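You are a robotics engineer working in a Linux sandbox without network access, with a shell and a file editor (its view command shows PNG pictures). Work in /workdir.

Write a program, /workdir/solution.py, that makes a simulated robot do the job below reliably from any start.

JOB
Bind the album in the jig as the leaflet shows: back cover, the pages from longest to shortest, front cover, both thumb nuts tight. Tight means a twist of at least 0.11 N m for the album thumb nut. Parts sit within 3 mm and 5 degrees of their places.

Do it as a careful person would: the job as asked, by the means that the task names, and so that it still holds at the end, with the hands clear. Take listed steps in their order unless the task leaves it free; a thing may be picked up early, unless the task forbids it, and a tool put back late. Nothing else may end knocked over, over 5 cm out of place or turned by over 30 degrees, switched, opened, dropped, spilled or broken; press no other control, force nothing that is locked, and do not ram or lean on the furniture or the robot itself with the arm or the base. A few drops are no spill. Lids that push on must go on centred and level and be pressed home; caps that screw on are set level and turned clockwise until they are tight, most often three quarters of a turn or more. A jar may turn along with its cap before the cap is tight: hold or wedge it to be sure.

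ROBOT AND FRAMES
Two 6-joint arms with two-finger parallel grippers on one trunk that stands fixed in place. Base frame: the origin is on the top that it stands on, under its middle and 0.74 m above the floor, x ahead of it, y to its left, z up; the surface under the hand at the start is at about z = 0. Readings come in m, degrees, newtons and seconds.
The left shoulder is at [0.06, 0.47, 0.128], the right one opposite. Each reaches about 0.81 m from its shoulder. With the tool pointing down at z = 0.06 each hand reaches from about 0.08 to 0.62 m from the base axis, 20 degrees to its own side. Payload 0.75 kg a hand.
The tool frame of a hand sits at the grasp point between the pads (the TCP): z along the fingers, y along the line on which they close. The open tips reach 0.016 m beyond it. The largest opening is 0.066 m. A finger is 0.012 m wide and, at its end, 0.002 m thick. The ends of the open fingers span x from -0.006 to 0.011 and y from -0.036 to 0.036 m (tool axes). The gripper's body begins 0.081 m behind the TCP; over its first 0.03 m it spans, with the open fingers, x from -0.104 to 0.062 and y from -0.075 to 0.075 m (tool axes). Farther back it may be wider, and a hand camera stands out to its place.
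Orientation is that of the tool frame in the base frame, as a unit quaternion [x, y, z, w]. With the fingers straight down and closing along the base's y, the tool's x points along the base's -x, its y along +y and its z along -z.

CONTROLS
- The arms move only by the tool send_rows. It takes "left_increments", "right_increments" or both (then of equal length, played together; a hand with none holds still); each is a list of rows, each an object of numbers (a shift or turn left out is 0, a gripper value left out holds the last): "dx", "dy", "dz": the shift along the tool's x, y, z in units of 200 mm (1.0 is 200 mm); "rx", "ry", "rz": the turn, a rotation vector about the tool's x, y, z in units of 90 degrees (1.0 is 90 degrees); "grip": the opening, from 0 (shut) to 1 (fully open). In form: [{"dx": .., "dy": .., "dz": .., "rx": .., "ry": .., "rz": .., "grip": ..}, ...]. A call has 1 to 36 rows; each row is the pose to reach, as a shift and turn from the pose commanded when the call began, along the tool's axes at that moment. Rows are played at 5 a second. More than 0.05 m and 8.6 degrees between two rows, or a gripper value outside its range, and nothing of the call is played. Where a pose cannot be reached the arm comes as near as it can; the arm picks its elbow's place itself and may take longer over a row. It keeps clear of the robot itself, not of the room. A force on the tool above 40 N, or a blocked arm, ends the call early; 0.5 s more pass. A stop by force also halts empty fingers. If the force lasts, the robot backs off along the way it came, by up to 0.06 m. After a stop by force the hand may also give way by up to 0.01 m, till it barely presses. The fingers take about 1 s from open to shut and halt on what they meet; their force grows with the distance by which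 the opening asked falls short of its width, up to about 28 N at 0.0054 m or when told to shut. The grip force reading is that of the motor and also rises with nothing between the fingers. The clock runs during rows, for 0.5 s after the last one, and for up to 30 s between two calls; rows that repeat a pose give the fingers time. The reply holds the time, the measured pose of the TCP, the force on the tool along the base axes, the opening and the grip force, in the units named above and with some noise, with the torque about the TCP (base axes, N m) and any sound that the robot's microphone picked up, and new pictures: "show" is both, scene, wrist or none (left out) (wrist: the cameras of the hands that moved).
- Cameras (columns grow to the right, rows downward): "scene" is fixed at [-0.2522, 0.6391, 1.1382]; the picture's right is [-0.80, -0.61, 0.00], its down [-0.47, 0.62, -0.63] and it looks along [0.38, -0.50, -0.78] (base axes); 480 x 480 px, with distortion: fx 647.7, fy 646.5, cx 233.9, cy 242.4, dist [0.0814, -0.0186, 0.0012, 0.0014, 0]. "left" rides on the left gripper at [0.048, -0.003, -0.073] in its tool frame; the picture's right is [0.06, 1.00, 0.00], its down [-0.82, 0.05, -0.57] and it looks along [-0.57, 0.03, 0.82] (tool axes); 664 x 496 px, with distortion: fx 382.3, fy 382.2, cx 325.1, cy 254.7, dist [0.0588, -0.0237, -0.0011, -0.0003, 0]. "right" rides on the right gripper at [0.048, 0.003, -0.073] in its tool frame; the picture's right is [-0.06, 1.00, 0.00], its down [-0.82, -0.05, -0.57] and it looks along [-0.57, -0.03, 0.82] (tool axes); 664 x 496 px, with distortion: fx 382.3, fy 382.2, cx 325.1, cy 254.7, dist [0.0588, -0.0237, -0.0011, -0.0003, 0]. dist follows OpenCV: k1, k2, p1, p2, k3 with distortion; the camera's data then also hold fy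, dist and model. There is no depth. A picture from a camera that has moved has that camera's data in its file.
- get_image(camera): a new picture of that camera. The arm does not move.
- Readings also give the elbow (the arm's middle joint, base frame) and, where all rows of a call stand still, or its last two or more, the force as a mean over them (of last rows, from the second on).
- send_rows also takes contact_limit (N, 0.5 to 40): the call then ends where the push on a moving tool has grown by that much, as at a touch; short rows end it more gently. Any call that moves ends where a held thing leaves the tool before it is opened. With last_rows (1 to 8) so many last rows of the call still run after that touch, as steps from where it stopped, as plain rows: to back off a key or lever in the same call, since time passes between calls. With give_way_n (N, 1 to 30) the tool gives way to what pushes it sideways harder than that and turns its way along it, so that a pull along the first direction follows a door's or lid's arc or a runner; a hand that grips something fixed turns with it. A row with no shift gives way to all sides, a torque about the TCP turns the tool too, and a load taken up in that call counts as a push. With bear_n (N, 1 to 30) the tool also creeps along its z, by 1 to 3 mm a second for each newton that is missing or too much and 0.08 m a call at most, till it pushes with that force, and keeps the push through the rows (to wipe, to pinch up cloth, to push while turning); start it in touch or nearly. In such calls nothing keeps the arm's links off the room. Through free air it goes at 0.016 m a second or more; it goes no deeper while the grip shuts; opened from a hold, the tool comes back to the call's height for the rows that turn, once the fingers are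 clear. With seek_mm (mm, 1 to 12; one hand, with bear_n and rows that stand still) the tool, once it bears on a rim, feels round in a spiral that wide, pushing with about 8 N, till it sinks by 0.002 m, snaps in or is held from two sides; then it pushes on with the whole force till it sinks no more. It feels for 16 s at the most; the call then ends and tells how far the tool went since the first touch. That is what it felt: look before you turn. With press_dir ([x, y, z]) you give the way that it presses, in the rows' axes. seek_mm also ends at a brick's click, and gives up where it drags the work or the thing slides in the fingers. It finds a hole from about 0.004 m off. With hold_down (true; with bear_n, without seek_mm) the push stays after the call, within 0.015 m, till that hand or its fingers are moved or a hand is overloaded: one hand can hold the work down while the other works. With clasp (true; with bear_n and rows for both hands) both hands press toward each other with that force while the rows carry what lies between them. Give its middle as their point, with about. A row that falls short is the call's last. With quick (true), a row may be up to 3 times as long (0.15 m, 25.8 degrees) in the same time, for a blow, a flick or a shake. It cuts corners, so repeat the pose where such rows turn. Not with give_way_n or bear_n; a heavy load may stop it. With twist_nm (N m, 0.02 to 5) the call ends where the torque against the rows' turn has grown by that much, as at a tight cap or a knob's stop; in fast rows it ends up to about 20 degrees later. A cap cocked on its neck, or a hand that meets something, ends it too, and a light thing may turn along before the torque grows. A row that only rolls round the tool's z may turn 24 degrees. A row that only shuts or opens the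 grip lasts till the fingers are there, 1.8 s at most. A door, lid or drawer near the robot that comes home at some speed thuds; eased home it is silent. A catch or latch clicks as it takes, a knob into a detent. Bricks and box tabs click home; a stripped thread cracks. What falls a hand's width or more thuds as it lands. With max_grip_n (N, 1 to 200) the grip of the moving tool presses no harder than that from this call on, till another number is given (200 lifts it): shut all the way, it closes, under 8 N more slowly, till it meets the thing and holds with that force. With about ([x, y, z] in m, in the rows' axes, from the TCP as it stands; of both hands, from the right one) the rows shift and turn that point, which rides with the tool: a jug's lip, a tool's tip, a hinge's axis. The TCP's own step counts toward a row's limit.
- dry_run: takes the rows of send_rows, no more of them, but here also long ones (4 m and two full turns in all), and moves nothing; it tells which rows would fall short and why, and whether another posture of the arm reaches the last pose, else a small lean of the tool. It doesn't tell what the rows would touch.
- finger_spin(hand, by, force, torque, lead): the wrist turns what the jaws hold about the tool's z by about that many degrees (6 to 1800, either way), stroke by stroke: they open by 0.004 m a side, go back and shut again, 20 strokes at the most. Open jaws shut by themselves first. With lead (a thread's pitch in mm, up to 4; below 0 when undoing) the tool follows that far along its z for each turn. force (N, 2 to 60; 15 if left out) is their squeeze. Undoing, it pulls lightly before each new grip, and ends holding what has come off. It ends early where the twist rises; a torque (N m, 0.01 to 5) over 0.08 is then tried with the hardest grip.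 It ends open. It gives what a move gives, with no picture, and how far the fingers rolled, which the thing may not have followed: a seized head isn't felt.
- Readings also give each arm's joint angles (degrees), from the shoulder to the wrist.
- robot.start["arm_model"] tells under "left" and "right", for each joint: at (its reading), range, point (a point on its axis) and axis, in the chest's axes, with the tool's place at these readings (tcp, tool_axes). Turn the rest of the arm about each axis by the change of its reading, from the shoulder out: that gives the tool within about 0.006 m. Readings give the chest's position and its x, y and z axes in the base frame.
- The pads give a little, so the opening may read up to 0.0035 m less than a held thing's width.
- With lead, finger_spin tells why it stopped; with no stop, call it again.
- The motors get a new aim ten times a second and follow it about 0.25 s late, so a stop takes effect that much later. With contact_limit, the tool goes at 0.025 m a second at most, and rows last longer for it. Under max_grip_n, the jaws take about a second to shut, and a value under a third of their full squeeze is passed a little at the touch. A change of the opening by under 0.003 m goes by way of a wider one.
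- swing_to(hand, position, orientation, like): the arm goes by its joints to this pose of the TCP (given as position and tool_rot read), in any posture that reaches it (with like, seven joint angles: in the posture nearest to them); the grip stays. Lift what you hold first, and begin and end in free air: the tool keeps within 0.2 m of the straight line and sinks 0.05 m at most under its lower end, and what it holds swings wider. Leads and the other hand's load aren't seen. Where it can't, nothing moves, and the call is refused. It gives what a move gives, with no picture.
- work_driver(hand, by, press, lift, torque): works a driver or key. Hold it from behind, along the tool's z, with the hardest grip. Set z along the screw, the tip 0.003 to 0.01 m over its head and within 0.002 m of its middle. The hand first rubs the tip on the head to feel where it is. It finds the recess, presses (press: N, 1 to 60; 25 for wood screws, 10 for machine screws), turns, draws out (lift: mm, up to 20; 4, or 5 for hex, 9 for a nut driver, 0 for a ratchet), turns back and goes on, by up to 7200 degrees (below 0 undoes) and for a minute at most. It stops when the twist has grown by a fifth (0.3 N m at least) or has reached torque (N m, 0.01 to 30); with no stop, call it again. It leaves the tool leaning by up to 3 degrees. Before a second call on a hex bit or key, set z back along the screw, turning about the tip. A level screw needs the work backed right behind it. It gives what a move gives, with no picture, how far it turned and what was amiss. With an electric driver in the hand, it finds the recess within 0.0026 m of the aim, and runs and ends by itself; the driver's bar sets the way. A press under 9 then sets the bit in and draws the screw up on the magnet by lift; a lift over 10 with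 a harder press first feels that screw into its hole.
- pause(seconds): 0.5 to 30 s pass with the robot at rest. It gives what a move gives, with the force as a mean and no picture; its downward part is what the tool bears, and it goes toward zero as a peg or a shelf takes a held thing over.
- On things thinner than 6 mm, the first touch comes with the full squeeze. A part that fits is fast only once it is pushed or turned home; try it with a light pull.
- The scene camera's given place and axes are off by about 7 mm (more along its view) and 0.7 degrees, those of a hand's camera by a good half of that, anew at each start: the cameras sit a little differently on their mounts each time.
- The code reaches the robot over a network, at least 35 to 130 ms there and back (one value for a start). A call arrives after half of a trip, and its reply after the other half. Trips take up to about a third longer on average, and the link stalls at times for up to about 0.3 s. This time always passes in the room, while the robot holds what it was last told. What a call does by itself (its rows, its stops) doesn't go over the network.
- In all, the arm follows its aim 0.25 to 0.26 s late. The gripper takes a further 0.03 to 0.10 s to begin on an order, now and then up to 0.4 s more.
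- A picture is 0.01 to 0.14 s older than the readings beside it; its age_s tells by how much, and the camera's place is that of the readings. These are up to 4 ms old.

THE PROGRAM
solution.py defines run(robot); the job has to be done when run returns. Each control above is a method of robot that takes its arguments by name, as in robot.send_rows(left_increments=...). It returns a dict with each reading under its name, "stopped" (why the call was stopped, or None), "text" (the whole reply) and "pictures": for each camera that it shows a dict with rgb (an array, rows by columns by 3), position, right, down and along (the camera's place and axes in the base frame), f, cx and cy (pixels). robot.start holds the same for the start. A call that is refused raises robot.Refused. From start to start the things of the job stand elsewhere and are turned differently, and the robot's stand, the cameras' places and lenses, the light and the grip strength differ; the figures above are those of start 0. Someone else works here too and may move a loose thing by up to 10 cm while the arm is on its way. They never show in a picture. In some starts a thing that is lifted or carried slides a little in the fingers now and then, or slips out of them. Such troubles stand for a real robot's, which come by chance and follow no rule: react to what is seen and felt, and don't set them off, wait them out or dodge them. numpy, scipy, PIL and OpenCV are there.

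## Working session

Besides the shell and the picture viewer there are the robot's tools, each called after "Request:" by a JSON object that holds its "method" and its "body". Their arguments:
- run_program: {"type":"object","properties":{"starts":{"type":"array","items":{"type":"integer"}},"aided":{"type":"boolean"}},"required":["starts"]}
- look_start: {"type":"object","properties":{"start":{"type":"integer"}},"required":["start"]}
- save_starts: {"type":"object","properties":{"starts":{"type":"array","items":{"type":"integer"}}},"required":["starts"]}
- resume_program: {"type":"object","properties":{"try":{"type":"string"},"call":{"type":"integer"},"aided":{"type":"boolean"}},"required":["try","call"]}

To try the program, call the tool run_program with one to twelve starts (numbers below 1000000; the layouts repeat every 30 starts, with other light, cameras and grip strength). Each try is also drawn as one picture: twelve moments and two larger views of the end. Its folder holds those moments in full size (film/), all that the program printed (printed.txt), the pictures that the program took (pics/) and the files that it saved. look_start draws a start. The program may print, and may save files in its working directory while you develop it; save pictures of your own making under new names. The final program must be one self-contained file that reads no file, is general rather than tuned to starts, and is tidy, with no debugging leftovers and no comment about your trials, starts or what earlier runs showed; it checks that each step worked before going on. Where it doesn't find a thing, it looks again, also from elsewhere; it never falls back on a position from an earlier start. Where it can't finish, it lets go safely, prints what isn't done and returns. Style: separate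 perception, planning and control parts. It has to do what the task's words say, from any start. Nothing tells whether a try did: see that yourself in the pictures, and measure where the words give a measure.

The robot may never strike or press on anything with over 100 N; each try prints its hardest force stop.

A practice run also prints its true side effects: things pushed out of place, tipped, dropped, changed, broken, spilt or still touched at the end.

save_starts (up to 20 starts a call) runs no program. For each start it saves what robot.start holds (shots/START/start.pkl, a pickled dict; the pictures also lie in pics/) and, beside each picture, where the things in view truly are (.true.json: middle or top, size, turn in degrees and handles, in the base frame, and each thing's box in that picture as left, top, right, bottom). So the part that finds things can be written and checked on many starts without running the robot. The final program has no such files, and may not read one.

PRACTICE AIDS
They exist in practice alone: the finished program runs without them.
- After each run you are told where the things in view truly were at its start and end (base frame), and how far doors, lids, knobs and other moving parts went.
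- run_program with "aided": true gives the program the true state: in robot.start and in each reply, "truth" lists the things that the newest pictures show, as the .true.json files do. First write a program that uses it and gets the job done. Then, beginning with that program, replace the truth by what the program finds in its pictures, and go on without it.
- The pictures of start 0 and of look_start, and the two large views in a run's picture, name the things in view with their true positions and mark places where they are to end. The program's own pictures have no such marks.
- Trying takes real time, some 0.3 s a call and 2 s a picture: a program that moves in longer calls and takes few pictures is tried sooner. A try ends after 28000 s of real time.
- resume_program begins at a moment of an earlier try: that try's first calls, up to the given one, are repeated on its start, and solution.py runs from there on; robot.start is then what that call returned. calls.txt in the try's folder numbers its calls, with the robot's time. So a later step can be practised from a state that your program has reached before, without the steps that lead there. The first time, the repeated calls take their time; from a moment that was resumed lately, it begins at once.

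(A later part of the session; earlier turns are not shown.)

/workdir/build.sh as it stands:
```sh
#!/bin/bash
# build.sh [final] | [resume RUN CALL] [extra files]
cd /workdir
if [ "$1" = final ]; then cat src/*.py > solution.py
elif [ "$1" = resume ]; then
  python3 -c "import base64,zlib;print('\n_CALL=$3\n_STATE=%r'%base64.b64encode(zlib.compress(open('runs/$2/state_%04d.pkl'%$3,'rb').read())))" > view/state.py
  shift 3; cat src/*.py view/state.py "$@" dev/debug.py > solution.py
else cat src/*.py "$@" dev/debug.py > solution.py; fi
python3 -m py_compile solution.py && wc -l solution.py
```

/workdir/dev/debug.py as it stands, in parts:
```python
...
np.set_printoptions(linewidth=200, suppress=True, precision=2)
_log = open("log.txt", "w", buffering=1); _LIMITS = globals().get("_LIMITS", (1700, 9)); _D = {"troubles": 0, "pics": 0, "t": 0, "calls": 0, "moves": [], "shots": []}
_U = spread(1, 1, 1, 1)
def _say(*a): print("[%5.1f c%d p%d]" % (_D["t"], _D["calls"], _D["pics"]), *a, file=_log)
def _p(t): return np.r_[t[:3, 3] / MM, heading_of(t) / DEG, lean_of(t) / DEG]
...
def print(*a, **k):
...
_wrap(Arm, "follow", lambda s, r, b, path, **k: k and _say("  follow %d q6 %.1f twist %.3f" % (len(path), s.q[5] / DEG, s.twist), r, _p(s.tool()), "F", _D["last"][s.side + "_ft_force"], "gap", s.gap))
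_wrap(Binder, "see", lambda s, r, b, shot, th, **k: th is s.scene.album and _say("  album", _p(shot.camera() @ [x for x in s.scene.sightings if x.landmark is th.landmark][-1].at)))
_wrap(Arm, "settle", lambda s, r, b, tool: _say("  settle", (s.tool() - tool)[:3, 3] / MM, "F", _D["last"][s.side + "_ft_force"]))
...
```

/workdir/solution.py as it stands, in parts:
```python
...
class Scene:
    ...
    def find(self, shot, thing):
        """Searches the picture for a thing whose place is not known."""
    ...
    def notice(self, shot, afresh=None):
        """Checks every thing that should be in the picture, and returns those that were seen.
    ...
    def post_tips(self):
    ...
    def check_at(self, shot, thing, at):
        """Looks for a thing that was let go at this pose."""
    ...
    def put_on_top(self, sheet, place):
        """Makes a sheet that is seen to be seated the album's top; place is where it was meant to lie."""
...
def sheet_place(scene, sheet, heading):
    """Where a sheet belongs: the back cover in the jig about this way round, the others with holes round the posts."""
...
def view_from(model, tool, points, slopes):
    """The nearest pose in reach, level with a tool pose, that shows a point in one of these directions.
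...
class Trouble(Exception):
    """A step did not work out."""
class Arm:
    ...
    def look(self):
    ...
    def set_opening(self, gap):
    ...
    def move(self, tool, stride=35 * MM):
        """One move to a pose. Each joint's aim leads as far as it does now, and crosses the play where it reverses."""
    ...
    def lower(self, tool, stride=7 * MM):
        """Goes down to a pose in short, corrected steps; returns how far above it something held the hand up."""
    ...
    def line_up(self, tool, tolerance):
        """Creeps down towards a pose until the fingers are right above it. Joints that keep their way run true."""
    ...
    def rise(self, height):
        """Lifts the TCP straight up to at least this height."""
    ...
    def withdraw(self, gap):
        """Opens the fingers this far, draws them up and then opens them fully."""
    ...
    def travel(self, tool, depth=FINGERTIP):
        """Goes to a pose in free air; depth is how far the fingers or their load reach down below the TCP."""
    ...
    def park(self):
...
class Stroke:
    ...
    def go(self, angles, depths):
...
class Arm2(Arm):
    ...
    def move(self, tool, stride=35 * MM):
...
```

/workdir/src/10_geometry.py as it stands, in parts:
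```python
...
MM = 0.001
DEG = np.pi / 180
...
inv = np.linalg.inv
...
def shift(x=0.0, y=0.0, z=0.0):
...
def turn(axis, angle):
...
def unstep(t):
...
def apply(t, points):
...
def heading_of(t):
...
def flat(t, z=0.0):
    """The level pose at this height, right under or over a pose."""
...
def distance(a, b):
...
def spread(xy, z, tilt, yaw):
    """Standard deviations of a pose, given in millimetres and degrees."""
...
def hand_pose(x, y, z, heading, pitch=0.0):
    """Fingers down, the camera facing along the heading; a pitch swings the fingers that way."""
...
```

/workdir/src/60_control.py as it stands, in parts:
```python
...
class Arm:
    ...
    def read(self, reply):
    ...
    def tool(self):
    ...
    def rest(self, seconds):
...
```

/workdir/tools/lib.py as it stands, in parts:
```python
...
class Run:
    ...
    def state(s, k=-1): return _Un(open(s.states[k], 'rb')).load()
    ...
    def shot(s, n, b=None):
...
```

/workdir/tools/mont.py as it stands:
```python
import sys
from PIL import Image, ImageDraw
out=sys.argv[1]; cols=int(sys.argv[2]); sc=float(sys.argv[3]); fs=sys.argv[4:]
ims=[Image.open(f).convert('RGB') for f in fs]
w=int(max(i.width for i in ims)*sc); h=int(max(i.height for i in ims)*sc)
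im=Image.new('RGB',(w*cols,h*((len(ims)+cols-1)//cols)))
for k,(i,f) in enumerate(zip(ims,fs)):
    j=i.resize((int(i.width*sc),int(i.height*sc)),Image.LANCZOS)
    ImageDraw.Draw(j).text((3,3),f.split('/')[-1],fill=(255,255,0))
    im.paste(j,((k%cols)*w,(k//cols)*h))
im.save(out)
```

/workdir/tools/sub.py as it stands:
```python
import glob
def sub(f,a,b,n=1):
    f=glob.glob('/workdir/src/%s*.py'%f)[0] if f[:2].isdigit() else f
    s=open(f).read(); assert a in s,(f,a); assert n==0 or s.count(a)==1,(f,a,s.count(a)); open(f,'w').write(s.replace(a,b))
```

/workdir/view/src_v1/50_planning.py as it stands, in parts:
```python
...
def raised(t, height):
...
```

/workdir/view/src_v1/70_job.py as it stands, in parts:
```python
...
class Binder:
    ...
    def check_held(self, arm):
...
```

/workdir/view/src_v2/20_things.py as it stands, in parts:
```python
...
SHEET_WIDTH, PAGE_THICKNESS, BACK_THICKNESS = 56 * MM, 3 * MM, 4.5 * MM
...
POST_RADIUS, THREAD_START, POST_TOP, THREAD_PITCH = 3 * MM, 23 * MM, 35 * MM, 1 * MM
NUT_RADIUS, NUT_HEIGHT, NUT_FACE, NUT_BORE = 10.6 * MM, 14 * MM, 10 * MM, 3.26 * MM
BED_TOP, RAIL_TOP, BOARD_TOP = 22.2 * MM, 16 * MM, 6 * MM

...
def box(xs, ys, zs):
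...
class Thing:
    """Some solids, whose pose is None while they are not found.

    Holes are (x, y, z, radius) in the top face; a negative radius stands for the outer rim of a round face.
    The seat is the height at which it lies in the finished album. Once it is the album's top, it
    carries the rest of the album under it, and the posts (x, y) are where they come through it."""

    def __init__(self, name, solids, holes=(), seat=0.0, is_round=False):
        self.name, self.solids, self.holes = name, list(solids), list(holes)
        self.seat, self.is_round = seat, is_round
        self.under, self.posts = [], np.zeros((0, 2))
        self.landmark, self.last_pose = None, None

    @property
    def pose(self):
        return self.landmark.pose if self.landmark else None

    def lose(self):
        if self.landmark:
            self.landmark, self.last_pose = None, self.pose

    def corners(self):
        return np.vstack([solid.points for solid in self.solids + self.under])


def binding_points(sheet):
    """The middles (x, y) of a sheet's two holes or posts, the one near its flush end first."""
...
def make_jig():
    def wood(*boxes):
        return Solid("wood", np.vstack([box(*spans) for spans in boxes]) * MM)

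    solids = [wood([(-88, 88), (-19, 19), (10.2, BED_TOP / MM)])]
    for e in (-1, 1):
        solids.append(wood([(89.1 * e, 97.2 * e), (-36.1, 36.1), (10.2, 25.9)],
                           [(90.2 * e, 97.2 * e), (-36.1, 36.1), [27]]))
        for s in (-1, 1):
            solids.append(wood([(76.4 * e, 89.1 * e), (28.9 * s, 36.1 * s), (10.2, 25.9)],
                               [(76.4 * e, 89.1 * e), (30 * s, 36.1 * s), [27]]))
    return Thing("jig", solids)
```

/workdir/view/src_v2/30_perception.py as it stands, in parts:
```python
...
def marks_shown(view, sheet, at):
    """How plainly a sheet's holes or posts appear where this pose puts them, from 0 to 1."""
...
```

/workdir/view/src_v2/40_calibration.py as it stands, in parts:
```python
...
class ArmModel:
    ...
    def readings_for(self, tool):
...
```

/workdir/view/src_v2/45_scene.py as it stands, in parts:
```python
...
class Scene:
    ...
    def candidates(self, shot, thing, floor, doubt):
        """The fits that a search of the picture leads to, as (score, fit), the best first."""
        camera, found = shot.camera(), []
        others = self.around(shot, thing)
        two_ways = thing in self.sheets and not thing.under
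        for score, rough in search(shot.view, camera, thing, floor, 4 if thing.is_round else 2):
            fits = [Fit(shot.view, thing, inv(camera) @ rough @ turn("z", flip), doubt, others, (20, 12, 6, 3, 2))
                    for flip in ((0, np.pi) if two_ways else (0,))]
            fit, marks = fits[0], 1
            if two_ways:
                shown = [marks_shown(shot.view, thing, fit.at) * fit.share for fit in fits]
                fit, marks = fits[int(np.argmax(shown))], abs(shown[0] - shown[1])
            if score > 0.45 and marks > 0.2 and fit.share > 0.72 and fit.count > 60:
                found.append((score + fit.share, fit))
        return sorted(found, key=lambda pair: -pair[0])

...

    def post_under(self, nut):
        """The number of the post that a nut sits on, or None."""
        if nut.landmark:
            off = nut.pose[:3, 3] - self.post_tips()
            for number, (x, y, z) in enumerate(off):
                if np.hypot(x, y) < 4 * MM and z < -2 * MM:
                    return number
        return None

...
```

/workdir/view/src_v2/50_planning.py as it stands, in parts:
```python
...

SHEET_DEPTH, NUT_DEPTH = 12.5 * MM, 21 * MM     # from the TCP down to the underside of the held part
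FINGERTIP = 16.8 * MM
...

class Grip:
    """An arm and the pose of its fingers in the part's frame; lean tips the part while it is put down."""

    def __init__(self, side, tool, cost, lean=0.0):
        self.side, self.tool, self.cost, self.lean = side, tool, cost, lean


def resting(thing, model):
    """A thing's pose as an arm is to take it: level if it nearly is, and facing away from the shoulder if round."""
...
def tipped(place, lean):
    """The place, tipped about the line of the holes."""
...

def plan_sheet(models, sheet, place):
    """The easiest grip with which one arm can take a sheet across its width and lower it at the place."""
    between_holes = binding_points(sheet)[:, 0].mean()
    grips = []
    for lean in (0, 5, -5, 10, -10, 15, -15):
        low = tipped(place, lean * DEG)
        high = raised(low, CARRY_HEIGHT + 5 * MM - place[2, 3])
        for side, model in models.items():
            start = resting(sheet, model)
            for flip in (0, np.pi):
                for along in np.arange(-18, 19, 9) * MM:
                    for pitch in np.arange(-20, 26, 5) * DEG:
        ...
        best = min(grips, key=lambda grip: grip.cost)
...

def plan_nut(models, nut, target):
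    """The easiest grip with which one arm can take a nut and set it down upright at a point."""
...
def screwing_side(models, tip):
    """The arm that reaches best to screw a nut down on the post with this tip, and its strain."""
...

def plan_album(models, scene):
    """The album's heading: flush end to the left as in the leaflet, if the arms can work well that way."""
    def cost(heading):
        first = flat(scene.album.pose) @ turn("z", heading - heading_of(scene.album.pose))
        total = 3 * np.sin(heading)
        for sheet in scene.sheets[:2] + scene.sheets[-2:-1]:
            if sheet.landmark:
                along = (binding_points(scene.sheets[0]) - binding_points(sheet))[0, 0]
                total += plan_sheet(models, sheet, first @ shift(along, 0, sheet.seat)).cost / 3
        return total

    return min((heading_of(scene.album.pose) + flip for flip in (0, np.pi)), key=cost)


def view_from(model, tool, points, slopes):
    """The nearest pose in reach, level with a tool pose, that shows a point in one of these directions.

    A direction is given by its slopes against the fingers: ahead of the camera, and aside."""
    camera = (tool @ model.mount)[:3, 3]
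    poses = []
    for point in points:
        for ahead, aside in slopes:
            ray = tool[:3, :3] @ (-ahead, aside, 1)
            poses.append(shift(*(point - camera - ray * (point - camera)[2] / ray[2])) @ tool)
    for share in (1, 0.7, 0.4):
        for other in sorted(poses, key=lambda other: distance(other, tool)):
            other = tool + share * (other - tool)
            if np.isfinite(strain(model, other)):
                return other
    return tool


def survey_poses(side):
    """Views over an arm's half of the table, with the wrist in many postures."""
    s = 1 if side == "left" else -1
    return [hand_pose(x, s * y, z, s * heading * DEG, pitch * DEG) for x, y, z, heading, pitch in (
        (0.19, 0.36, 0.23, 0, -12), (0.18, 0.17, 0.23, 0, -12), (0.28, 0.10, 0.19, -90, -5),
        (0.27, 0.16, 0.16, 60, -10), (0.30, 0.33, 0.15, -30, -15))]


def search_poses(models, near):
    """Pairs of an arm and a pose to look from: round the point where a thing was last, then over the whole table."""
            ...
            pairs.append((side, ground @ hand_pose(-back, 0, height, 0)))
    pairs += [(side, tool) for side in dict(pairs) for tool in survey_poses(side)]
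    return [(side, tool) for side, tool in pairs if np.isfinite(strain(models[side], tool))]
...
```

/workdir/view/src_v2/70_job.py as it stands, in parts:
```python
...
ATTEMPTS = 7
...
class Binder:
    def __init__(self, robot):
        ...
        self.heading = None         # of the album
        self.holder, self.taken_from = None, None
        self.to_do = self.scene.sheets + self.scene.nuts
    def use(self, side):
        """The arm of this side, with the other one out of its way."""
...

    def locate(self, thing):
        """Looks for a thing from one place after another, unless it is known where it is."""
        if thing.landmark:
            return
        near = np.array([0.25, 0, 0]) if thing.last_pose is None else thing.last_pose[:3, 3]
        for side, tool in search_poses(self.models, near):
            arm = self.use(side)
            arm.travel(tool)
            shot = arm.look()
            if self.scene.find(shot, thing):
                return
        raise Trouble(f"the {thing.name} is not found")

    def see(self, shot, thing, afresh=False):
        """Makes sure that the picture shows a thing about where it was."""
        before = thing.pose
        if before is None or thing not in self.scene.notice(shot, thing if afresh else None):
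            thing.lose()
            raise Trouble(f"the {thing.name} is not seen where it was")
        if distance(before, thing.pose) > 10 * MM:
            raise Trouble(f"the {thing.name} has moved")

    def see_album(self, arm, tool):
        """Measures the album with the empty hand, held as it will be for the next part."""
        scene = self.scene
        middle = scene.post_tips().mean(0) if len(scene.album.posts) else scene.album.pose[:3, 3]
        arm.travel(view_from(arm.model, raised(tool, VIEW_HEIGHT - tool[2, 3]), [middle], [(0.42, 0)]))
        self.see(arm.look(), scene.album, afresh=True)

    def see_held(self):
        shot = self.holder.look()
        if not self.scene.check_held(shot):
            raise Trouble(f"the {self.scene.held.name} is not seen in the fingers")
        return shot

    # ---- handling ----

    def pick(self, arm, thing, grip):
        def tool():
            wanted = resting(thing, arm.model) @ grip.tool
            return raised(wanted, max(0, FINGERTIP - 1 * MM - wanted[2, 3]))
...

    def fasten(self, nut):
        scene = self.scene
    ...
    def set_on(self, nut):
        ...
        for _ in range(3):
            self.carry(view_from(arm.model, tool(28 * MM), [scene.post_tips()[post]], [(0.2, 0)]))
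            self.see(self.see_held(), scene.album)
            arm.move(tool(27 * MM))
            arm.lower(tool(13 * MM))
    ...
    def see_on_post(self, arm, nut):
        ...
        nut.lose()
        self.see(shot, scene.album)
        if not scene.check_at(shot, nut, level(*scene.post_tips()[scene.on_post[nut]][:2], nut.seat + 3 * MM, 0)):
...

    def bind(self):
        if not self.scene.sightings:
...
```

```bash
cd /workdir && sed -n 378,450p runs/028_start34/log.txt | cut -c1-220; ls runs/028_start34 runs/028_start34/pics | head -30; for s in 31 32 33 34; do grep -B3 "check_at" runs/028_start$s/log.txt | grep fit| cut -c1-200; done
```

```text
[419.4 c250 p51]   album [245.45  37.9   36.18 -89.48   0.24]
[419.4 c250 p51] PICK orange page right [ 293.19 -243.41   15.99    4.81    0.02] grip [  -1.09   -0.    -12.45   -7.85   -0.   -179.83] cost 0.1 lean 0
[426.4 c251 p51]   move r to [ 294.28 -243.32   98.44    4.81    5.  ] err [-2.21 -0.91  0.97  0.43  0.15 -0.02] F [5.6, 5.1, -1.5]
[427.5 c253 p52]     fit orange page 1.00 120/120 d [-0.18 -0.04  0.43 -0.01 -0.14 -0.02] sd [0.16 0.05 0.22 0.5  0.23 0.08]
[427.5 c253 p52]     fit first thumb nut 0.84 84/42 d [-0.48  0.15 -0.24 -0.2   0.35 -0.11] sd [1.26 0.45 1.04 0.61 0.55 2.99]
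[427.5 c253 p52]   noticed [] misfits [1.03 1.02]
[429.7 c254 p52]   move r to [ 294.26 -243.32   56.45    4.8     5.  ] err [ 0.47  0.41 -0.43  0.24  0.08 -0.26] F [-0.5, 0.7, 2.1]
[430.8 c256 p53]     fit orange page 1.00 160/160 d [ 0.01  0.26  0.11 -0.01 -0.06 -0.1 ] sd [0.15 0.04 0.12 0.38 0.13 0.06]
[430.8 c256 p53]     fit first thumb nut 0.76 78/44 d [ 0.34  0.36  0.05 -0.28  0.18  0.01] sd [1.46 0.46 0.84 0.6  0.56 2.99]
[430.8 c256 p53]   noticed [] misfits [0.86 1.  ]
[432.4 c257 p53]   move r to [ 294.28 -243.28   51.08    4.79    5.  ] err [ 0.35 -0.01  0.29  0.15  0.06 -0.18] F [-0.6, 0.6, 3.6]
[433.4 c258 p53]   move r to [ 294.28 -243.28   46.41    4.79    5.  ] err [ 0.54 -0.08  0.17  0.26  0.17 -0.21] F [0.4, 0.7, 3.4]
[434.4 c259 p53]   move r to [ 294.28 -243.28   41.45    4.79    5.  ] err [ 0.53 -0.06  0.44  0.05 -0.08 -0.22] F [0.9, 0.2, 2.5]
[434.4 c259 p53]   lowered, left 0.4
[435.7 c260 p53]   move r to [ 294.28 -243.28   35.17    4.79    5.  ] err [ 0.11 -0.62 -0.31  0.07 -0.09 -0.15] F [1.2, 0.9, 3.3]
[436.7 c261 p53]   move r to [ 294.28 -243.28   28.45    4.79    5.  ] err [-0.22 -0.75 -0.23 -0.02 -0.11  0.05] F [0.5, -0.1, 2.8]
[436.7 c261 p53]   lowered, left -0.2
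[438.0 c262 p53]   opening r 0 -> 0.055 33.0
[439.4 c263 p53]   move r to [ 294.15 -243.72   47.96    4.86    5.  ] err [0.65 1.3  0.32 0.41 0.51 0.08] F [0.5, -0.2, -4.2]
[440.6 c265 p54]     fit orange page 1.00 150/150 d [-0.31 -0.17  0.07  0.28  0.05 -0.35] sd [0.16 0.04 0.07 0.28 0.09 0.04]
[440.6 c265 p54]   held True [ -1.11   0.24 -12.16   7.94  -0.5  179.53]
[442.7 c266 p54]   move r to [ 294.9  -242.21   96.8     4.89    4.51] err [-0.6  -0.43 -0.35 -0.05 -0.04  0.27] F [-0.7, 0.8, -4.2]
[449.5 c267 p54]   move r to [202.25  43.75  97.16 -89.23   5.08] err [ 1.79 -2.22 -4.32  0.51  1.2  -0.44] F [-2.5, -9.7, -1.4]
[450.7 c269 p55]     fit orange page 1.00 151/150 d [-0.19  0.04 -0.36 -0.48 -0.29  0.03] sd [0.15 0.04 0.07 0.28 0.08 0.04]
[450.7 c269 p55]   held True [ -1.36   0.1  -12.51   8.4    0.26 179.53]
[450.7 c269 p55]   posts [-0.18  0.47 -0.41  0.16]
[450.7 c269 p55]     fit yellow page 0.97 36/37 d [ 0.28  0.05  0.07  0.19 -0.3  -0.1 ] sd [0.37 0.61 1.11 0.9  0.64 0.36]
[450.7 c269 p55]     fit red page 1.00 53/55 d [ 1.3   0.32 -0.62  0.03 -0.19 -0.39] sd [0.75 1.98 1.05 0.51 0.38 0.71]
[450.7 c269 p55]     fit front cover 1.00 66/64 d [ 1.33  1.13 -0.92 -0.52 -0.25 -0.18] sd [0.73 2.08 0.81 0.44 0.32 0.78]
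[450.7 c269 p55]     fit second thumb nut 0.98 88/26 d [ 0.57  0.55 -0.54  0.69 -0.04 -0.01] sd [0.16 1.61 0.99 0.49 0.52 2.98]
[450.7 c269 p55]     fit post 1.00 12/12 d [-0.21 -0.3  -0.    0.   -0.   -0.  ] sd [0.08 0.09 0.1  0.1  0.1  0.1 ]
[450.7 c269 p55]   noticed [('yellow page', array([245.52,  37.85,  35.71, -89.47,   0.01]))] misfits [1.07 1.76 2.22 1.98]
[450.7 c269 p55]   album [245.44  37.69  35.81 -89.58   0.36]
[453.0 c270 p55]   move r to [245.84  41.89  96.71 -89.47   5.36] err [-1.54  0.7   0.15 -0.37  0.22  0.3 ] F [-4.1, -10.5, -1.5]
[454.3 c271 p55]   move r to [245.84  41.89  92.15 -89.47   5.36] err [-0.51  0.22 -1.66 -0.36  0.07  0.26] F [0.5, 1.7, 2.0]
[455.3 c272 p55]   move r to [245.84  41.89  86.6  -89.47   5.36] err [-0.7  -0.75  0.18 -0.29  0.15  0.23] F [0.1, 2.5, 2.5]
[456.3 c273 p55]   move r to [245.84  41.89  82.71 -89.47   5.36] err [-0.11  0.75  0.97 -0.36  0.07  0.39] F [-0.9, 0.5, 2.7]
[456.3 c273 p55]   lowered, left 1.0
[457.5 c275 p56]     fit orange page 1.00 151/151 d [ 0.01 -0.02  0.02 -0.13  0.06  0.04] sd [0.13 0.04 0.07 0.28 0.08 0.04]
[457.5 c275 p56]   held True [ -1.33   0.08 -12.49   8.31   0.47 179.56]
[458.8 c276 p56]   move r to [245.82  41.92  77.69 -89.5    5.3 ] err [ 0.21 -0.63  0.   -0.26  0.09  0.31] F [-0.4, 2.3, 2.1]
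[458.8 c276 p56]   lowered, left 0.0
[459.8 c277 p56]   move r to [245.82  41.92  72.86 -89.5    5.3 ] err [ 0.61 -0.21 -0.27 -0.34  0.01  0.29] F [-1.1, -0.9, 1.8]
[460.9 c278 p56]   move r to [245.82  41.92  67.89 -89.5    5.3 ] err [ 0.99  0.12  0.42 -0.18  0.01  0.42] F [0.0, 0.5, 2.4]
[462.0 c279 p56]   move r to [245.82  41.92  65.75 -89.5    5.3 ] err [ 0.57 -0.24  0.09 -0.03  0.01  0.23] F [1.8, 0.7, 1.9]
[463.0 c280 p56]   move r to [245.82  41.92  63.19 -89.5    5.3 ] err [ 0.47 -0.33  0.74 -0.03  0.01  0.22] F [0.8, 0.2, 2.0]
[463.0 c280 p56]   lowered, left 0.7
[464.1 c282 p57]     fit orange page 1.00 151/151 d [-0.03 -0.   -0.01  0.11 -0.03 -0.02] sd [0.16 0.04 0.07 0.27 0.09 0.04]
[464.1 c282 p57]   held True [ -1.37   0.11 -12.51   8.35   0.29 179.54]
[465.6 c283 p57]   move r to [245.85  41.88  56.94 -89.49   5.33] err [0.42 0.33 0.28 0.07 0.03 0.2 ] F [0.4, 0.3, 2.0]
[465.6 c283 p57]   lowered, left 0.3
[466.9 c284 p57]   opening r 66 -> 0.0661 0.1
[469.1 c285 p57]   move r to [245.68  40.73 115.   -89.69   4.82] err [-0.63  2.49 -1.42 -0.13 -0.    0.17] F [3.2, 6.6, -1.5]
[470.2 c287 p58]     fit orange page 0.97 121/127 d [ 3.08  0.27  1.97 -0.8   0.91 -0.01] sd [0.41 0.05 0.21 0.55 0.42 0.09]
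[470.2 c287 p58]   check_at True
[470.2 c287 p58] PRINT the orange page is not seated
[470.2 c287 p58] STEP orange page
[475.1 c288 p58]   move r to [ 280. -470.  200.  180.    0.] err [-5.74  2.22 -3.83 -1.64 -0.47  0.33] F [0.9, 0.8, -2.8]
[479.4 c289 p58]   move l to [266.92  60.37 115.    90.24   0.  ] err [-1.29 -7.18  1.52 -1.22  0.2   0.55] F [-3.6, 8.3, -0.9]
[480.5 c291 p59]     fit yellow page 1.00 24/24 d [-0.67 -0.54  0.82 -0.07 -0.24 -0.08] sd [0.51 0.95 1.1  0.92 0.87 0.81]
[480.5 c291 p59]     fit orange page 0.99 121/125 d [-3.59  0.01  0.38  1.03  0.37 -0.18] sd [0.2  0.04 0.24 0.58 0.22 0.07]
[480.5 c291 p59]     fit first thumb nut 0.81 79/40 d [-1.01 -0.97 -0.31  0.76 -0.09 -0.14] sd [1.03 2.16 1.18 0.6  0.71 2.99]
[480.5 c291 p59]   noticed [] misfits [4.83 2.11]
[480.5 c291 p59] PRINT the yellow page is not seen where it was
[480.5 c291 p59] STEP orange page
[482.9 c292 p59]   move l to [221.92  93.17 170.   113.25   0.  ] err [-0.1   0.17 -2.23 -0.16  0.24  0.12] F [3.3, -6.4, -0.4]
[484.1 c294 p60]   find yellow page pic 60 False
[492.6 c295 p60]   move l to [268.11  82.69 140.    63.25   0.  ] err [-2.45 -1.09  1.68 -0.13  0.02 -0.35] F [-4.3, 7.1, -3.0]
[493.8 c297 p61]   find yellow page pic 61 False
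[503.6 c298 p61]   move l to [197.73  52.45 140.   163.25   0.  ] err [ 1.73  2.34 -3.21 -0.47  0.14  0.19] F [0.2, 0.1, 0.4]
[504.7 c300 p62]   find yellow page pic 62 False
[514.5 c301 p62]   move l to [280. 470. 200. 180.   0.] err [-4.96 -2.24 -0.02  1.01 -0.42  0.09] F [-4.9, -1.3, -4.3]
[518.5 c302 p62]   move r to [ 225.01  -18.31  170.   -110.07    0.  ] err [-2.32  4.86  0.12  1.5  -0.15  0.39] F [-3.5, -10.0, -3.2]
runs/028_start34:
calls.txt
dbg.pkl
film.png
fit_001.jpg
fit_002.jpg
fit_003.jpg
fit_004.jpg
fit_005.jpg
fit_006.jpg
fit_007.jpg
fit_008.jpg
fit_009.jpg
fit_010.jpg
fit_011.jpg
fit_012.jpg
fit_013.jpg
fit_014.jpg
fit_015.jpg
fit_016.jpg
fit_017.jpg
fit_018.jpg
fit_019.jpg
fit_020.jpg
fit_021.jpg
fit_022.jpg
fit_023.jpg
fit_024.jpg
fit_025.jpg
fit_026.jpg
[158.7 c80 p18]     fit back cover 0.91 151/167 d [-0.5  -0.06  0.29 -0.16 -0.09  0.06] sd [0.23 0.04 0.2  0.25 0.13 0.07]
[226.7 c124 p26]     fit purple page 1.00 142/141 d [-0.87  0.01  0.76 -0.11  0.02  0.07] sd [0.25 0.05 0.23 0.63 0.22 0.06]
[276.8 c165 p34]     fit blue page 1.00 138/137 d [ 0.83  0.63  0.59 -0.06  0.03 -0.28] sd [0.31 0.04 0.22 0.64 0.26 0.06]
[366.6 c237 p46]     fit green page 1.00 142/142 d [-0.69 -0.62  0.84  0.07  0.08  0.02] sd [0.26 0.04 0.17 0.52 0.2  0.06]
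[144.0 c69 p18]     fit back cover 0.89 142/160 d [ 0.38 -0.2   0.26 -0.14 -0.75 -0.14] sd [0.24 0.05 0.26 0.32 0.2  0.08]
[216.3 c116 p26]     fit purple page 0.98 147/151 d [-1.14  0.28  0.74  0.57 -0.1   0.03] sd [0.27 0.05 0.27 0.67 0.32 0.07]
[278.6 c160 p34]     fit blue page 0.95 125/133 d [ 0.01 -0.51 -0.19  0.47  0.11  0.34] sd [0.26 0.05 0.2  0.59 0.2  0.07]
[331.9 c201 p42]     fit green page 0.96 133/138 d [0.55 0.58 1.1  0.71 0.22 0.64] sd [0.19 0.05 0.22 0.58 0.21 0.06]
[407.2 c251 p50]     fit yellow page 1.00 147/149 d [-0.58  0.17  0.36  0.26 -0.1  -0.45] sd [0.15 0.04 0.2  0.65 0.26 0.06]
[147.7 c72 p18]     fit back cover 0.96 150/157 d [-0.55 -0.59 -0.27 -0.11 -0.37 -0.17] sd [0.21 0.06 0.28 0.29 0.17 0.08]
[150.6 c69 p18]     fit back cover 0.91 146/161 d [-0.26  0.17  0.39 -0.4  -0.04  0.1 ] sd [0.22 0.04 0.25 0.28 0.19 0.07]
[218.8 c113 p26]     fit purple page 0.94 125/133 d [ 0.85  0.65  0.02 -0.2   0.31  0.11] sd [0.23 0.05 0.26 0.71 0.27 0.08]
[274.8 c157 p34]     fit blue page 0.98 129/133 d [ 1.26  0.58 -0.12  0.23 -0.06  0.34] sd [0.21 0.05 0.24 0.61 0.26 0.08]
[333.6 c200 p42]     fit green page 1.00 130/133 d [ 0.3  -0.98  0.66  0.15  0.01 -0.44] sd [0.22 0.05 0.21 0.59 0.22 0.07]
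[410.1 c247 p50]     fit yellow page 1.00 135/137 d [ 0.27 -0.59  0.82  0.22 -0.08  0.08] sd [0.15 0.04 0.21 0.59 0.23 0.07]
[470.2 c287 p58]     fit orange page 0.97 121/127 d [ 3.08  0.27  1.97 -0.8   0.91 -0.01] sd [0.41 0.05 0.21 0.55 0.42 0.09]ls: cannot access 'runs/028_start34/pics': No such file or directory
```

```bash
cd /workdir && python3 tools/mont.py view/m.png 3 0.8 runs/028_start34/fit_0{51,54,55,56,57,58}.jpg
```

```text
(no output)
```

View /workdir/view/m.png

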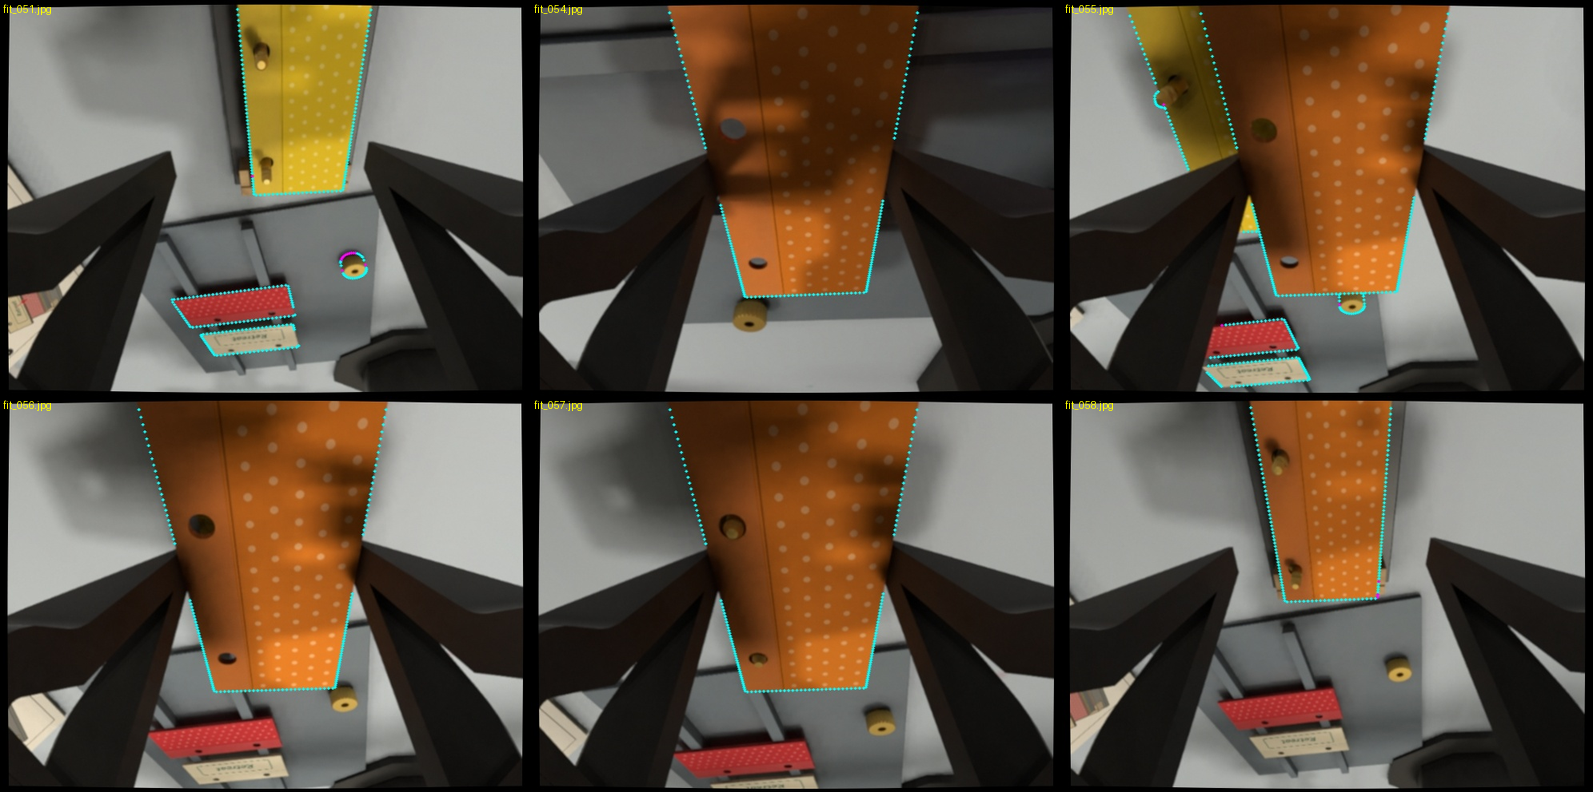

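```bash
cd /workdir && rm -rf view/src_v3 && cp -r src view/src_v3 && cat > /tmp/e1.py <<'EOF'
import sys; sys.path.insert(0,'tools')
from sub import sub
import re
# ---------- things
sub('20','''        self.landmark, self.last_pose = None, None

    @property
    def pose(self):
        return self.landmark.pose if self.landmark else None

    def lose(self):
        if self.landmark:
            self.landmark, self.last_pose = None, self.pose
''','''        self.landmark, self.last_pose = None, None

    @property
    def pose(self):
        return self.landmark.pose if self.landmark else self.last_pose

    def lose(self):
        self.landmark, self.last_pose = None, self.pose
''')
sub('20','''"""Some solids, whose pose is None while they are not found.
''','''"""Some solids. While they are found they have a landmark; else their pose is only where they were last.
''')
# ---------- scene
sub('45','''                shown = [marks_shown(shot.view, thing, fit.at) * fit.share for fit in fits]
''','''                shown = [(marks_shown(shot.view, thing, fit.at) + lies_as_before(camera @ fit.at) / 3) * fit.share
                         for fit in fits]
''')
sub('45','''        camera, found = shot.camera(), []
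''','''        def lies_as_before(at):
            return thing.pose is not None and (abs(unstep(inv(thing.pose) @ at)) < spread(10, 20, 15, 8)).all()

        camera, found = shot.camera(), []
''')
sub('45','''    def post_under(self, nut):''','''    def over_album(self, thing):
        """Whether a thing lies on the album or leans on it."""
        if self.album.pose is None:
            return False
        return distance(flat(thing.pose), flat(self.album.pose)) < 90 * MM and thing.pose[2, 3] > RAIL_TOP + 3 * MM

    def post_under(self, nut):''')
# ---------- planning
s=open('src/50_planning.py').read()
a=s.index('SHEET_DEPTH, NUT_DEPTH'); b=s.index('class Grip:')
s=s[:a]+'''FINGERTIP = 16.8 * MM                           # beyond the TCP
TIPS_UNDER_SHEET, NUT_DEPTH = 4.3 * MM, 21 * MM # the latter from the TCP down to the held nut's underside
CARRY_HEIGHT = 80 * MM                          # of the lowest point of the hand and its load
VIEW_HEIGHT = 115 * MM
NUT_AHEAD = 0.5 * MM                            # along the tool's x: towards the middle of the pads
NUT_OPENING = 2 * NUT_RADIUS + 14 * MM
STROKE = 310 * DEG


def strain(model, *tools):
    """How near the poses together come to the limits of an arm; infinite where one is out of its reach."""
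    kinematics, q = model.kinematics, model.readings_for(np.array(tools))
    room = np.minimum(q - kinematics.limits[0], kinematics.limits[1] - q).min(-1)
    bend = q[..., 2] * kinematics.sense[2] - kinematics.crook
    costs = np.maximum(0, 1 - room / (25 * DEG)) ** 2 + 4 * np.maximum(0, 1 - bend / (50 * DEG)) ** 2
    return np.where((room < 5 * DEG) | (bend < 16 * DEG), np.inf, costs).sum(0)


def lowest_tip(tool, gap):
    """The height of the lowest corner of the fingertips."""
    corners = np.array(box((-1 * MM, 11 * MM), (-gap / 2, gap / 2), [FINGERTIP]))
    return (tool[..., 2, :3] @ corners.T).min(-1) + tool[..., 2, 3]


'''+s[b:]
a=s.index('def plan_sheet('); b=s.index('def plan_nut(')
s=s[:a]+'''def entry_height(sheet):
    """The height at which a sheet on its way down meets the posts' tips or the jig's corners."""
    return BED_TOP + (POST_TOP if sheet.holes else 5 * MM)


def release_height(sheet, tool, lean):
    """How low a tipped sheet can go: onto the jig's bed, or till the fingers that hold it are near the album."""
    tip = tipped(np.eye(4), lean)
    if not sheet.holes:
        return sheet.seat - min(0, apply(tip, (0, -BED_WIDTH / 2, 0))[2])
    return sheet.seat + 1.5 * MM - min(lowest_tip(tip @ tool, SHEET_WIDTH), apply(tip, sheet.corners())[:, 2].min())


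def plan_sheet(models, sheet, place):
    """The easiest grip with which one arm can take a sheet across its width and lower it at the place."""
    flip, along, pitch = np.array(list(product((0, np.pi), np.arange(-18, 19, 9) * MM, np.arange(-20, 26, 5) * DEG))).T
    tools = pose(pos=np.outer(along, (1, 0, 0))) @ turn("z", flip) @ turn("y", np.pi - pitch)
    tools = tools @ shift(z=TIPS_UNDER_SHEET - FINGERTIP)
    tools[:, 2, 3] -= lowest_tip(tools, SHEET_WIDTH) + TIPS_UNDER_SHEET
    awkward = (pitch / (15 * DEG)) ** 2 + ((along - binding_points(sheet)[:, 0].mean() / 3) / (25 * MM)) ** 2
    grips = []
    for lean in np.array([0, 5, -5, 10, -10, 15, -15]) * DEG:
        low = tipped(place, lean)
        high = raised(low, CARRY_HEIGHT + 5 * MM - place[2, 3])
        unthreaded = max(0, release_height(sheet, tools[0], lean) + 4 * MM - entry_height(sheet))
        for side, model in models.items():
            start = resting(sheet, model)
            costs = strain(model, *[at @ tools for at in (high, low, start, raised(start, 70 * MM))]) + awkward
            costs += (lean / (6 * DEG)) ** 2 + (unthreaded / MM) ** 2
            grips.append(Grip(side, tools[costs.argmin()], costs.min(), lean))
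    return min(grips, key=lambda grip: grip.cost)


'''+s[b:]
a=s.index('def plan_album('); b=s.index('def search_poses(')
s=s[:a]+'''def plan_album(models, scene):
    """The album's heading: flush end to the left as in the leaflet, if the arms can work well that way."""
    def cost(heading):
        first = flat(scene.album.pose) @ turn("z", heading - heading_of(scene.album.pose))
        posts = binding_points(scene.sheets[0])
        costs = [screwing_side(models, apply(first, (x, y, BED_TOP + POST_TOP)))[1] for x, y in posts]
        for sheet in scene.sheets:
            if sheet.landmark:
                place = first @ shift(*(posts - binding_points(sheet))[0], sheet.seat)
                costs.append(plan_sheet(models, sheet, place).cost / 4)
        return np.minimum(costs, 100).sum() + 3 * np.sin(heading)

    return min((heading_of(scene.album.pose) + flip for flip in (0, np.pi)), key=cost)


def views_from(model, tool, points, slopes):
    """Poses in reach, level with a tool pose, that show a point in one of these directions; the nearest first.

    A direction is given by its slopes against the fingers: ahead of the camera, and aside."""
    camera = (tool @ model.mount)[:3, 3]
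    poses = []
    for point, (ahead, aside) in product(points, slopes):
        ray = tool[:3, :3] @ (-ahead, aside, 1)
        poses.append(shift(*(point - camera - ray * (point - camera)[2] / ray[2])) @ tool)
    poses.sort(key=lambda other: distance(other, tool))
    poses = [tool + share * (other - tool) for share in (1, 0.7, 0.4) for other in poses]
    return [other for other in poses if np.isfinite(strain(model, other))] + [tool]


def mirrored(side, x, y, z, heading, pitch):
    """A hand's pose that is given for the left arm, in metres and degrees."""
    s = 1 if side == "left" else -1
    return hand_pose(x, s * y, z, s * heading * DEG, pitch * DEG)


def survey_poses(side):
    """Views over an arm's half of the table, with the wrist in many postures."""
    return [mirrored(side, *view) for view in (
        (0.19, 0.36, 0.23, 0, -12), (0.18, 0.17, 0.23, 0, -12), (0.28, 0.10, 0.19, -90, -5),
        (0.27, 0.16, 0.16, 60, -10), (0.28, 0.38, 0.19, 25, -15))]


'''+s[b:]
a=s.index('    pairs += [(side, tool) for side in dict(pairs)')
s=s[:a]+'''    rows = [(0.3, y) for y in (0.04, 0.2, 0.36, 0.52)] + [(0.16, y) for y in (0.6, 0.3, 0.15, 0.0)]
    pairs += [(side, mirrored(side, x, y, 0.2, 0, -12)) for side in dict(pairs) for x, y in rows]
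    return [(side, tool) for side, tool in pairs if np.isfinite(strain(models[side], tool))]


def parking_pose(side):
    return mirrored(side, 0.28, 0.47, 0.2, 0, 0)
'''
open('src/50_planning.py','w').write(s)
sub('20','BED_TOP, RAIL_TOP, BOARD_TOP = 22.2 * MM, 16 * MM, 6 * MM','BED_WIDTH, BED_TOP, RAIL_TOP, BOARD_TOP = 38 * MM, 22.2 * MM, 16 * MM, 6 * MM')
sub('20','solids = [wood([(-88, 88), (-19, 19), (10.2, BED_TOP / MM)])]','solids = [wood([(-88, 88), (-BED_WIDTH / 2 / MM, BED_WIDTH / 2 / MM), (10.2, BED_TOP / MM)])]')
EOF
python3 /tmp/e1.py; cat > /tmp/t.py <<'EOF'
exec(open('tools/lib.py').read())
r=Run('028_start34'); b=r.state(0)
for side in b.models:
    m=b.models[side]
    print(side,[float(strain(m,t).round(1)) for t in survey_poses(side)])
    for x in (0.1,0.16,0.2,0.3,0.36):
        print(x,[float(strain(m,mirrored(side,x,y,0.2,0,-12)).round(1)) for y in (-0.05,0,0.04,0.15,0.2,0.3,0.36,0.45,0.52,0.6,0.65)])
t=time.time(); print(plan_album(b.models,b.scene)/DEG,time.time()-t)
EOF
python3 /tmp/t.py
```

```text
left [0.0, 0.0, 0.0, 0.0, 0.0]
0.1 [0.9, 0.0, 0.0, 0.0, 0.0, 0.0, 0.0, 0.2, 0.1, 0.0, 0.0]
0.16 [inf, 0.0, 0.0, 0.0, 0.0, 0.0, 0.0, 0.0, 0.0, 0.0, 0.0]
0.2 [inf, 0.2, 0.0, 0.0, 0.0, 0.0, 0.0, 0.0, 0.0, 0.0, 0.0]
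0.3 [inf, inf, 0.4, 0.0, 0.0, 0.0, 0.0, 0.0, 0.0, 0.0, 0.0]
0.36 [inf, inf, inf, 0.0, 0.0, 0.0, 0.0, 0.0, 0.0, 0.0, 0.0]
right [0.0, 0.0, 0.0, 0.0, 0.0]
0.1 [0.9, 0.0, 0.0, 0.0, 0.0, 0.0, 0.0, 0.3, 0.1, 0.0, 0.0]
0.16 [inf, 0.0, 0.0, 0.0, 0.0, 0.0, 0.0, 0.0, 0.0, 0.0, 0.0]
0.2 [inf, 0.2, 0.0, 0.0, 0.0, 0.0, 0.0, 0.0, 0.0, 0.0, 0.0]
0.3 [inf, inf, 0.5, 0.0, 0.0, 0.0, 0.0, 0.0, 0.0, 0.0, 0.0]
0.36 [inf, inf, inf, 0.0, 0.0, 0.0, 0.0, 0.0, 0.0, 0.0, 0.0]
270.31160290809163 0.4063880443572998
```

```bash
cd /workdir && cat > /tmp/e2.py <<'EOF'
import sys; sys.path.insert(0,'tools')
from sub import sub
s=open('src/70_job.py').read()
a=s.index('    def locate(self, thing):'); b=s.index('    def fasten(self, nut):')
s=s[:a]+'''    def locate(self, thing):
        """Looks for a thing from one place after another, unless it is known where it is."""
        if thing.landmark:
            return
        near = np.array([0.25, 0, 0]) if thing.pose is None else thing.pose[:3, 3]
        for side, tool in search_poses(self.models, near):
            arm = self.use(side)
            arm.travel(tool)
            if self.scene.find(arm.look(), thing):
                return
        raise Trouble(f"the {thing.name} is not found")

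    def see(self, thing, shots, afresh=False):
        """Makes sure that one of the pictures shows a thing about where it was."""
        before = thing.pose
        if not any(thing.landmark and thing in self.scene.notice(shot, thing if afresh else None) for shot in shots):
            thing.lose()
            raise Trouble(f"the {thing.name} is not seen where it was")
        if distance(before, thing.pose) > 10 * MM:
            raise Trouble(f"the {thing.name} has moved")

    def see_album(self, arm, tool):
        """Measures the album with the empty hand, held as it will be for the next part."""
        scene = self.scene
        middle = scene.post_tips().mean(0) if len(scene.album.posts) else scene.album.pose[:3, 3]
        arm.travel(views_from(arm.model, raised(tool, VIEW_HEIGHT - tool[2, 3]), [middle], [(0.42, 0)])[0])
        self.see(scene.album, [arm.look()], afresh=True)

    def see_album_again(self, tools):
        """Checks on the album past the held part, from the first of these poses that shows it."""
        def shots():
            for tool in tools[:3]:
                if self.scene.album.landmark:
                    self.carry(tool)
                    yield self.see_held()

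        self.see(self.scene.album, shots())

    def see_held(self):
        shot = self.holder.look()
        if not self.scene.check_held(shot):
            raise Trouble(f"the {self.scene.held.name} is not seen in the fingers")
        return shot

    # ---- handling ----

    def pick(self, arm, thing, grip):
        def tool():
            wanted = resting(thing, arm.model) @ grip.tool
            return raised(wanted, max(0, -1 * MM - lowest_tip(wanted, arm.gap)))

        width = 2 * NUT_RADIUS if thing.is_round else SHEET_WIDTH
        arm.travel(raised(tool(), max(70 * MM, CARRY_HEIGHT + FINGERTIP - tool()[2, 3])))
        self.see(thing, [arm.look()])
        arm.move(raised(tool(), 28 * MM), 20 * MM)
        self.see(thing, [arm.look()])
        arm.line_up(raised(tool(), (14 if thing.is_round else 8) * MM), 1.5 * MM)
        if arm.lower(tool()) > 7 * MM:
            raise Trouble(f"the fingers did not get down to the {thing.name}")
        held_at = inv(arm.tool()) @ resting(thing, arm.model)
        held_at[1, 3] = 0
        if not self.scene.over_album(thing):
            thing.home = resting(thing, arm.model)
        thing.lose()
        self.holder, self.way_back = arm, arm.tool() if thing.home is None else thing.home @ inv(held_at)
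        self.scene.held, self.scene.held_at = thing, held_at
        arm.set_opening(0)
        if not width - 6 * MM < arm.gap < width + 3 * MM:
            raise Trouble(f"the fingers did not close on the {thing.name}")
        arm.rise(arm.tool()[2, 3] + 20 * MM)
        self.see_held()

    def carry(self, tool):
        """Travels with the held part, keeping its lowest corner above everything."""
        load = apply(self.holder.tool() @ self.scene.held_at, self.scene.held.corners())
        self.holder.travel(tool, max(FINGERTIP, self.holder.tool()[2, 3] - load[:, 2].min()))

    def release(self):
        """Lets go and draws the hand up."""
        arm, thing = self.holder, self.scene.held
        thing.last_pose = arm.tool() @ self.scene.held_at
        self.holder, self.scene.held = None, None
        arm.withdraw(NUT_OPENING if thing.is_round else arm.FULL_OPENING)

    def put_back(self):
        """Takes the held part back to where it lay, if it is still between the fingers, and opens them."""
        arm, tool = self.holder, self.way_back
        arm.rest(1.0)
        if arm.gap > 10 * MM and np.isfinite(strain(arm.model, tool)):
            self.carry(raised(tool, max(70 * MM, CARRY_HEIGHT + FINGERTIP - tool[2, 3])))
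            arm.move(raised(tool, 20 * MM), 20 * MM)
            arm.lower(raised(tool, 1 * MM))
        self.release()

    def recover(self):
        """Brings both hands back to open and empty."""
        if self.holder:
            self.put_back()
        for arm in self.arms.values():
            if arm.gap < arm.FULL_OPENING - 5 * MM:
                arm.withdraw(NUT_OPENING)

    # ---- the steps ----

    def stack(self, sheet):
        scene = self.scene
        self.locate(sheet)
        if not self.is_seated(sheet):
            if scene.over_album(sheet) and sheet.home is not None:
                self.take_off(sheet)
            self.locate(scene.album)
            if self.heading is None:
                self.heading = plan_album(self.models, scene)
            grip = self.grip_for(sheet, self.place_of(sheet))
            arm = self.use(grip.side)
            self.see_album(arm, self.place_of(sheet) @ grip.tool)
            self.pick(arm, sheet, grip)
            self.lay_in(arm, sheet, grip.lean)
            self.release()
            scene.check_at(arm.look(), sheet, self.place_of(sheet))
            if not self.is_seated(sheet):
                sheet.lose()
                raise Trouble(f"the {sheet.name} does not seem to be seated")
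        scene.put_on_top(sheet, self.place_of(sheet))

    def place_of(self, sheet):
        return sheet_place(self.scene, sheet, self.heading)

    def grip_for(self, sheet, place):
        grip = plan_sheet(self.models, sheet, place)
        if not np.isfinite(grip.cost):
            raise Trouble(f"no arm can take the {sheet.name} to its place")
        return grip

    def is_seated(self, sheet):
        """Whether a sheet lies so that it cannot but be in the jig, or round both posts."""
        if not sheet.landmark or self.heading is None:
            return False
        off = unstep(inv(self.place_of(sheet)) @ sheet.pose)
        return (abs(off) < (spread(5, 3.5, 3.5, 4) if sheet.holes else spread(3.5, 1.8, 2.2, 3))).all()

    def take_off(self, sheet):
        """Takes a sheet that lies amiss on the album back to where it came from."""
        grip = self.grip_for(sheet, sheet.home)
        self.pick(self.use(grip.side), sheet, grip)
        self.put_back()
        self.locate(sheet)

    def lay_in(self, arm, sheet, lean):
        """Lowers the held sheet into the jig or over the posts, to where it can be let go."""
        scene, entry = self.scene, entry_height(sheet)

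        def wanted(height):
            return raised(tipped(self.place_of(sheet), lean), height - sheet.seat)

        def tool(height):
            return wanted(height) @ inv(scene.held_at)

        def follows(height):
            self.see_held()
            off = unstep(inv(wanted(height)) @ arm.tool() @ scene.held_at)
            return off[2] < 2.5 * MM and np.linalg.norm(off[3:5]) < 4 * DEG

        for _ in range(3):
            marks = scene.post_tips() if sheet.holes else apply(scene.album.pose, box((-0.085, 0.085), [0], [entry]))
            self.see_album_again(views_from(arm.model, tool(CARRY_HEIGHT + 5 * MM), marks, [(0.24, -0.55), (0.24, 0.55)]))
            end = release_height(sheet, inv(scene.held_at), lean)
            if end > entry - 1.5 * MM or not np.isfinite(strain(arm.model, tool(entry), tool(entry + 25 * MM))):
                raise Trouble(f"the {sheet.name} lies badly in the fingers")
            arm.move(tool(entry + 27 * MM))
            arm.lower(tool(entry + 13 * MM))
            self.see_held()
            arm.line_up(tool(entry + 3 * MM), 1.0 * MM)
            midway = max(entry - 6.5 * MM, end)
            arm.lower(tool(midway), 5 * MM)
            if follows(midway):
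                arm.lower(tool(end), 9 * MM)
                return
            print(f"the {sheet.name} is caught; lifting it again")
            arm.rise(CARRY_HEIGHT + FINGERTIP)
            self.see_held()
        raise Trouble(f"the {sheet.name} does not go down")

'''+s[b:]
open('src/70_job.py','w').write(s)
sub('70','''            self.carry(view_from(arm.model, tool(28 * MM), [scene.post_tips()[post]], [(0.2, 0)]))
            self.see(self.see_held(), scene.album)
''','''            self.see_album_again(views_from(arm.model, tool(28 * MM), [scene.post_tips()[post]], [(0.2, 0), (0.3, 0)]))
''')
sub('70','self.see(shot, scene.album)','self.see(scene.album, [shot])')
sub('70','self.holder, self.taken_from = None, None','self.holder, self.way_back = None, None')
sub('20','self.landmark, self.last_pose = None, None','self.landmark, self.last_pose, self.home = None, None, None')
sub('20','''where they were last.

''','''where they were last.

    Home is where it was last picked up, other than from the album.
''')
s=open('src/70_job.py').read()
a=s.index('    def bind(self):')
s=s[:a]+'''    def finish(self):
        for arm in self.arms.values():
            arm.park()

    def persist(self, action, *arguments):
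        """Tries an action again and again, each time with open and empty hands; tells whether it worked."""
        for _ in range(ATTEMPTS):
            try:
                self.recover()
                action(*arguments)
                return True
            except Trouble as trouble:
                print(trouble)
        return False

    def bind(self):
        if self.scene.sightings or self.persist(self.survey):
            while self.to_do and self.persist(self.fasten if self.to_do[0].is_round else self.stack, self.to_do[0]):
                self.to_do.pop(0)
        self.persist(self.finish)
        if self.to_do:
            print("not done:", ", ".join(part.name for part in self.to_do))


def run(robot):
    Binder(robot).bind()
'''
open('src/70_job.py','w').write(s)
sub('dev/debug.py','lambda s, r, b, shot, th, **k: th is s.scene.album and _say("  album", _p(shot.camera() @ [x for x in s.scene.sightings if x.landmark is th.landmark][-1].at)))','lambda s, r, b, th, shots, **k: th is s.scene.album and _say("  album", _p((lambda x: x.model.camera(x.q) @ x.at)([x for x in s.scene.sightings if x.landmark is th.landmark][-1]))))')
sub('dev/debug.py','(1700, 9)','(2000, 9)')
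EOF
python3 /tmp/e2.py && ./build.sh && grep -n "view_from\|SHEET_DEPTH\|taken_from\|last_pose" src/*.py; python3 -m pyflakes solution.py 2>/dev/null | head
```

```text
1756 solution.py
src/20_things.py:58:        self.landmark, self.last_pose, self.home = None, None, None
src/20_things.py:62:        return self.landmark.pose if self.landmark else self.last_pose
src/20_things.py:65:        self.landmark, self.last_pose = None, self.pose
src/70_job.py:121:        thing.last_pose = arm.tool() @ self.scene.held_at
```

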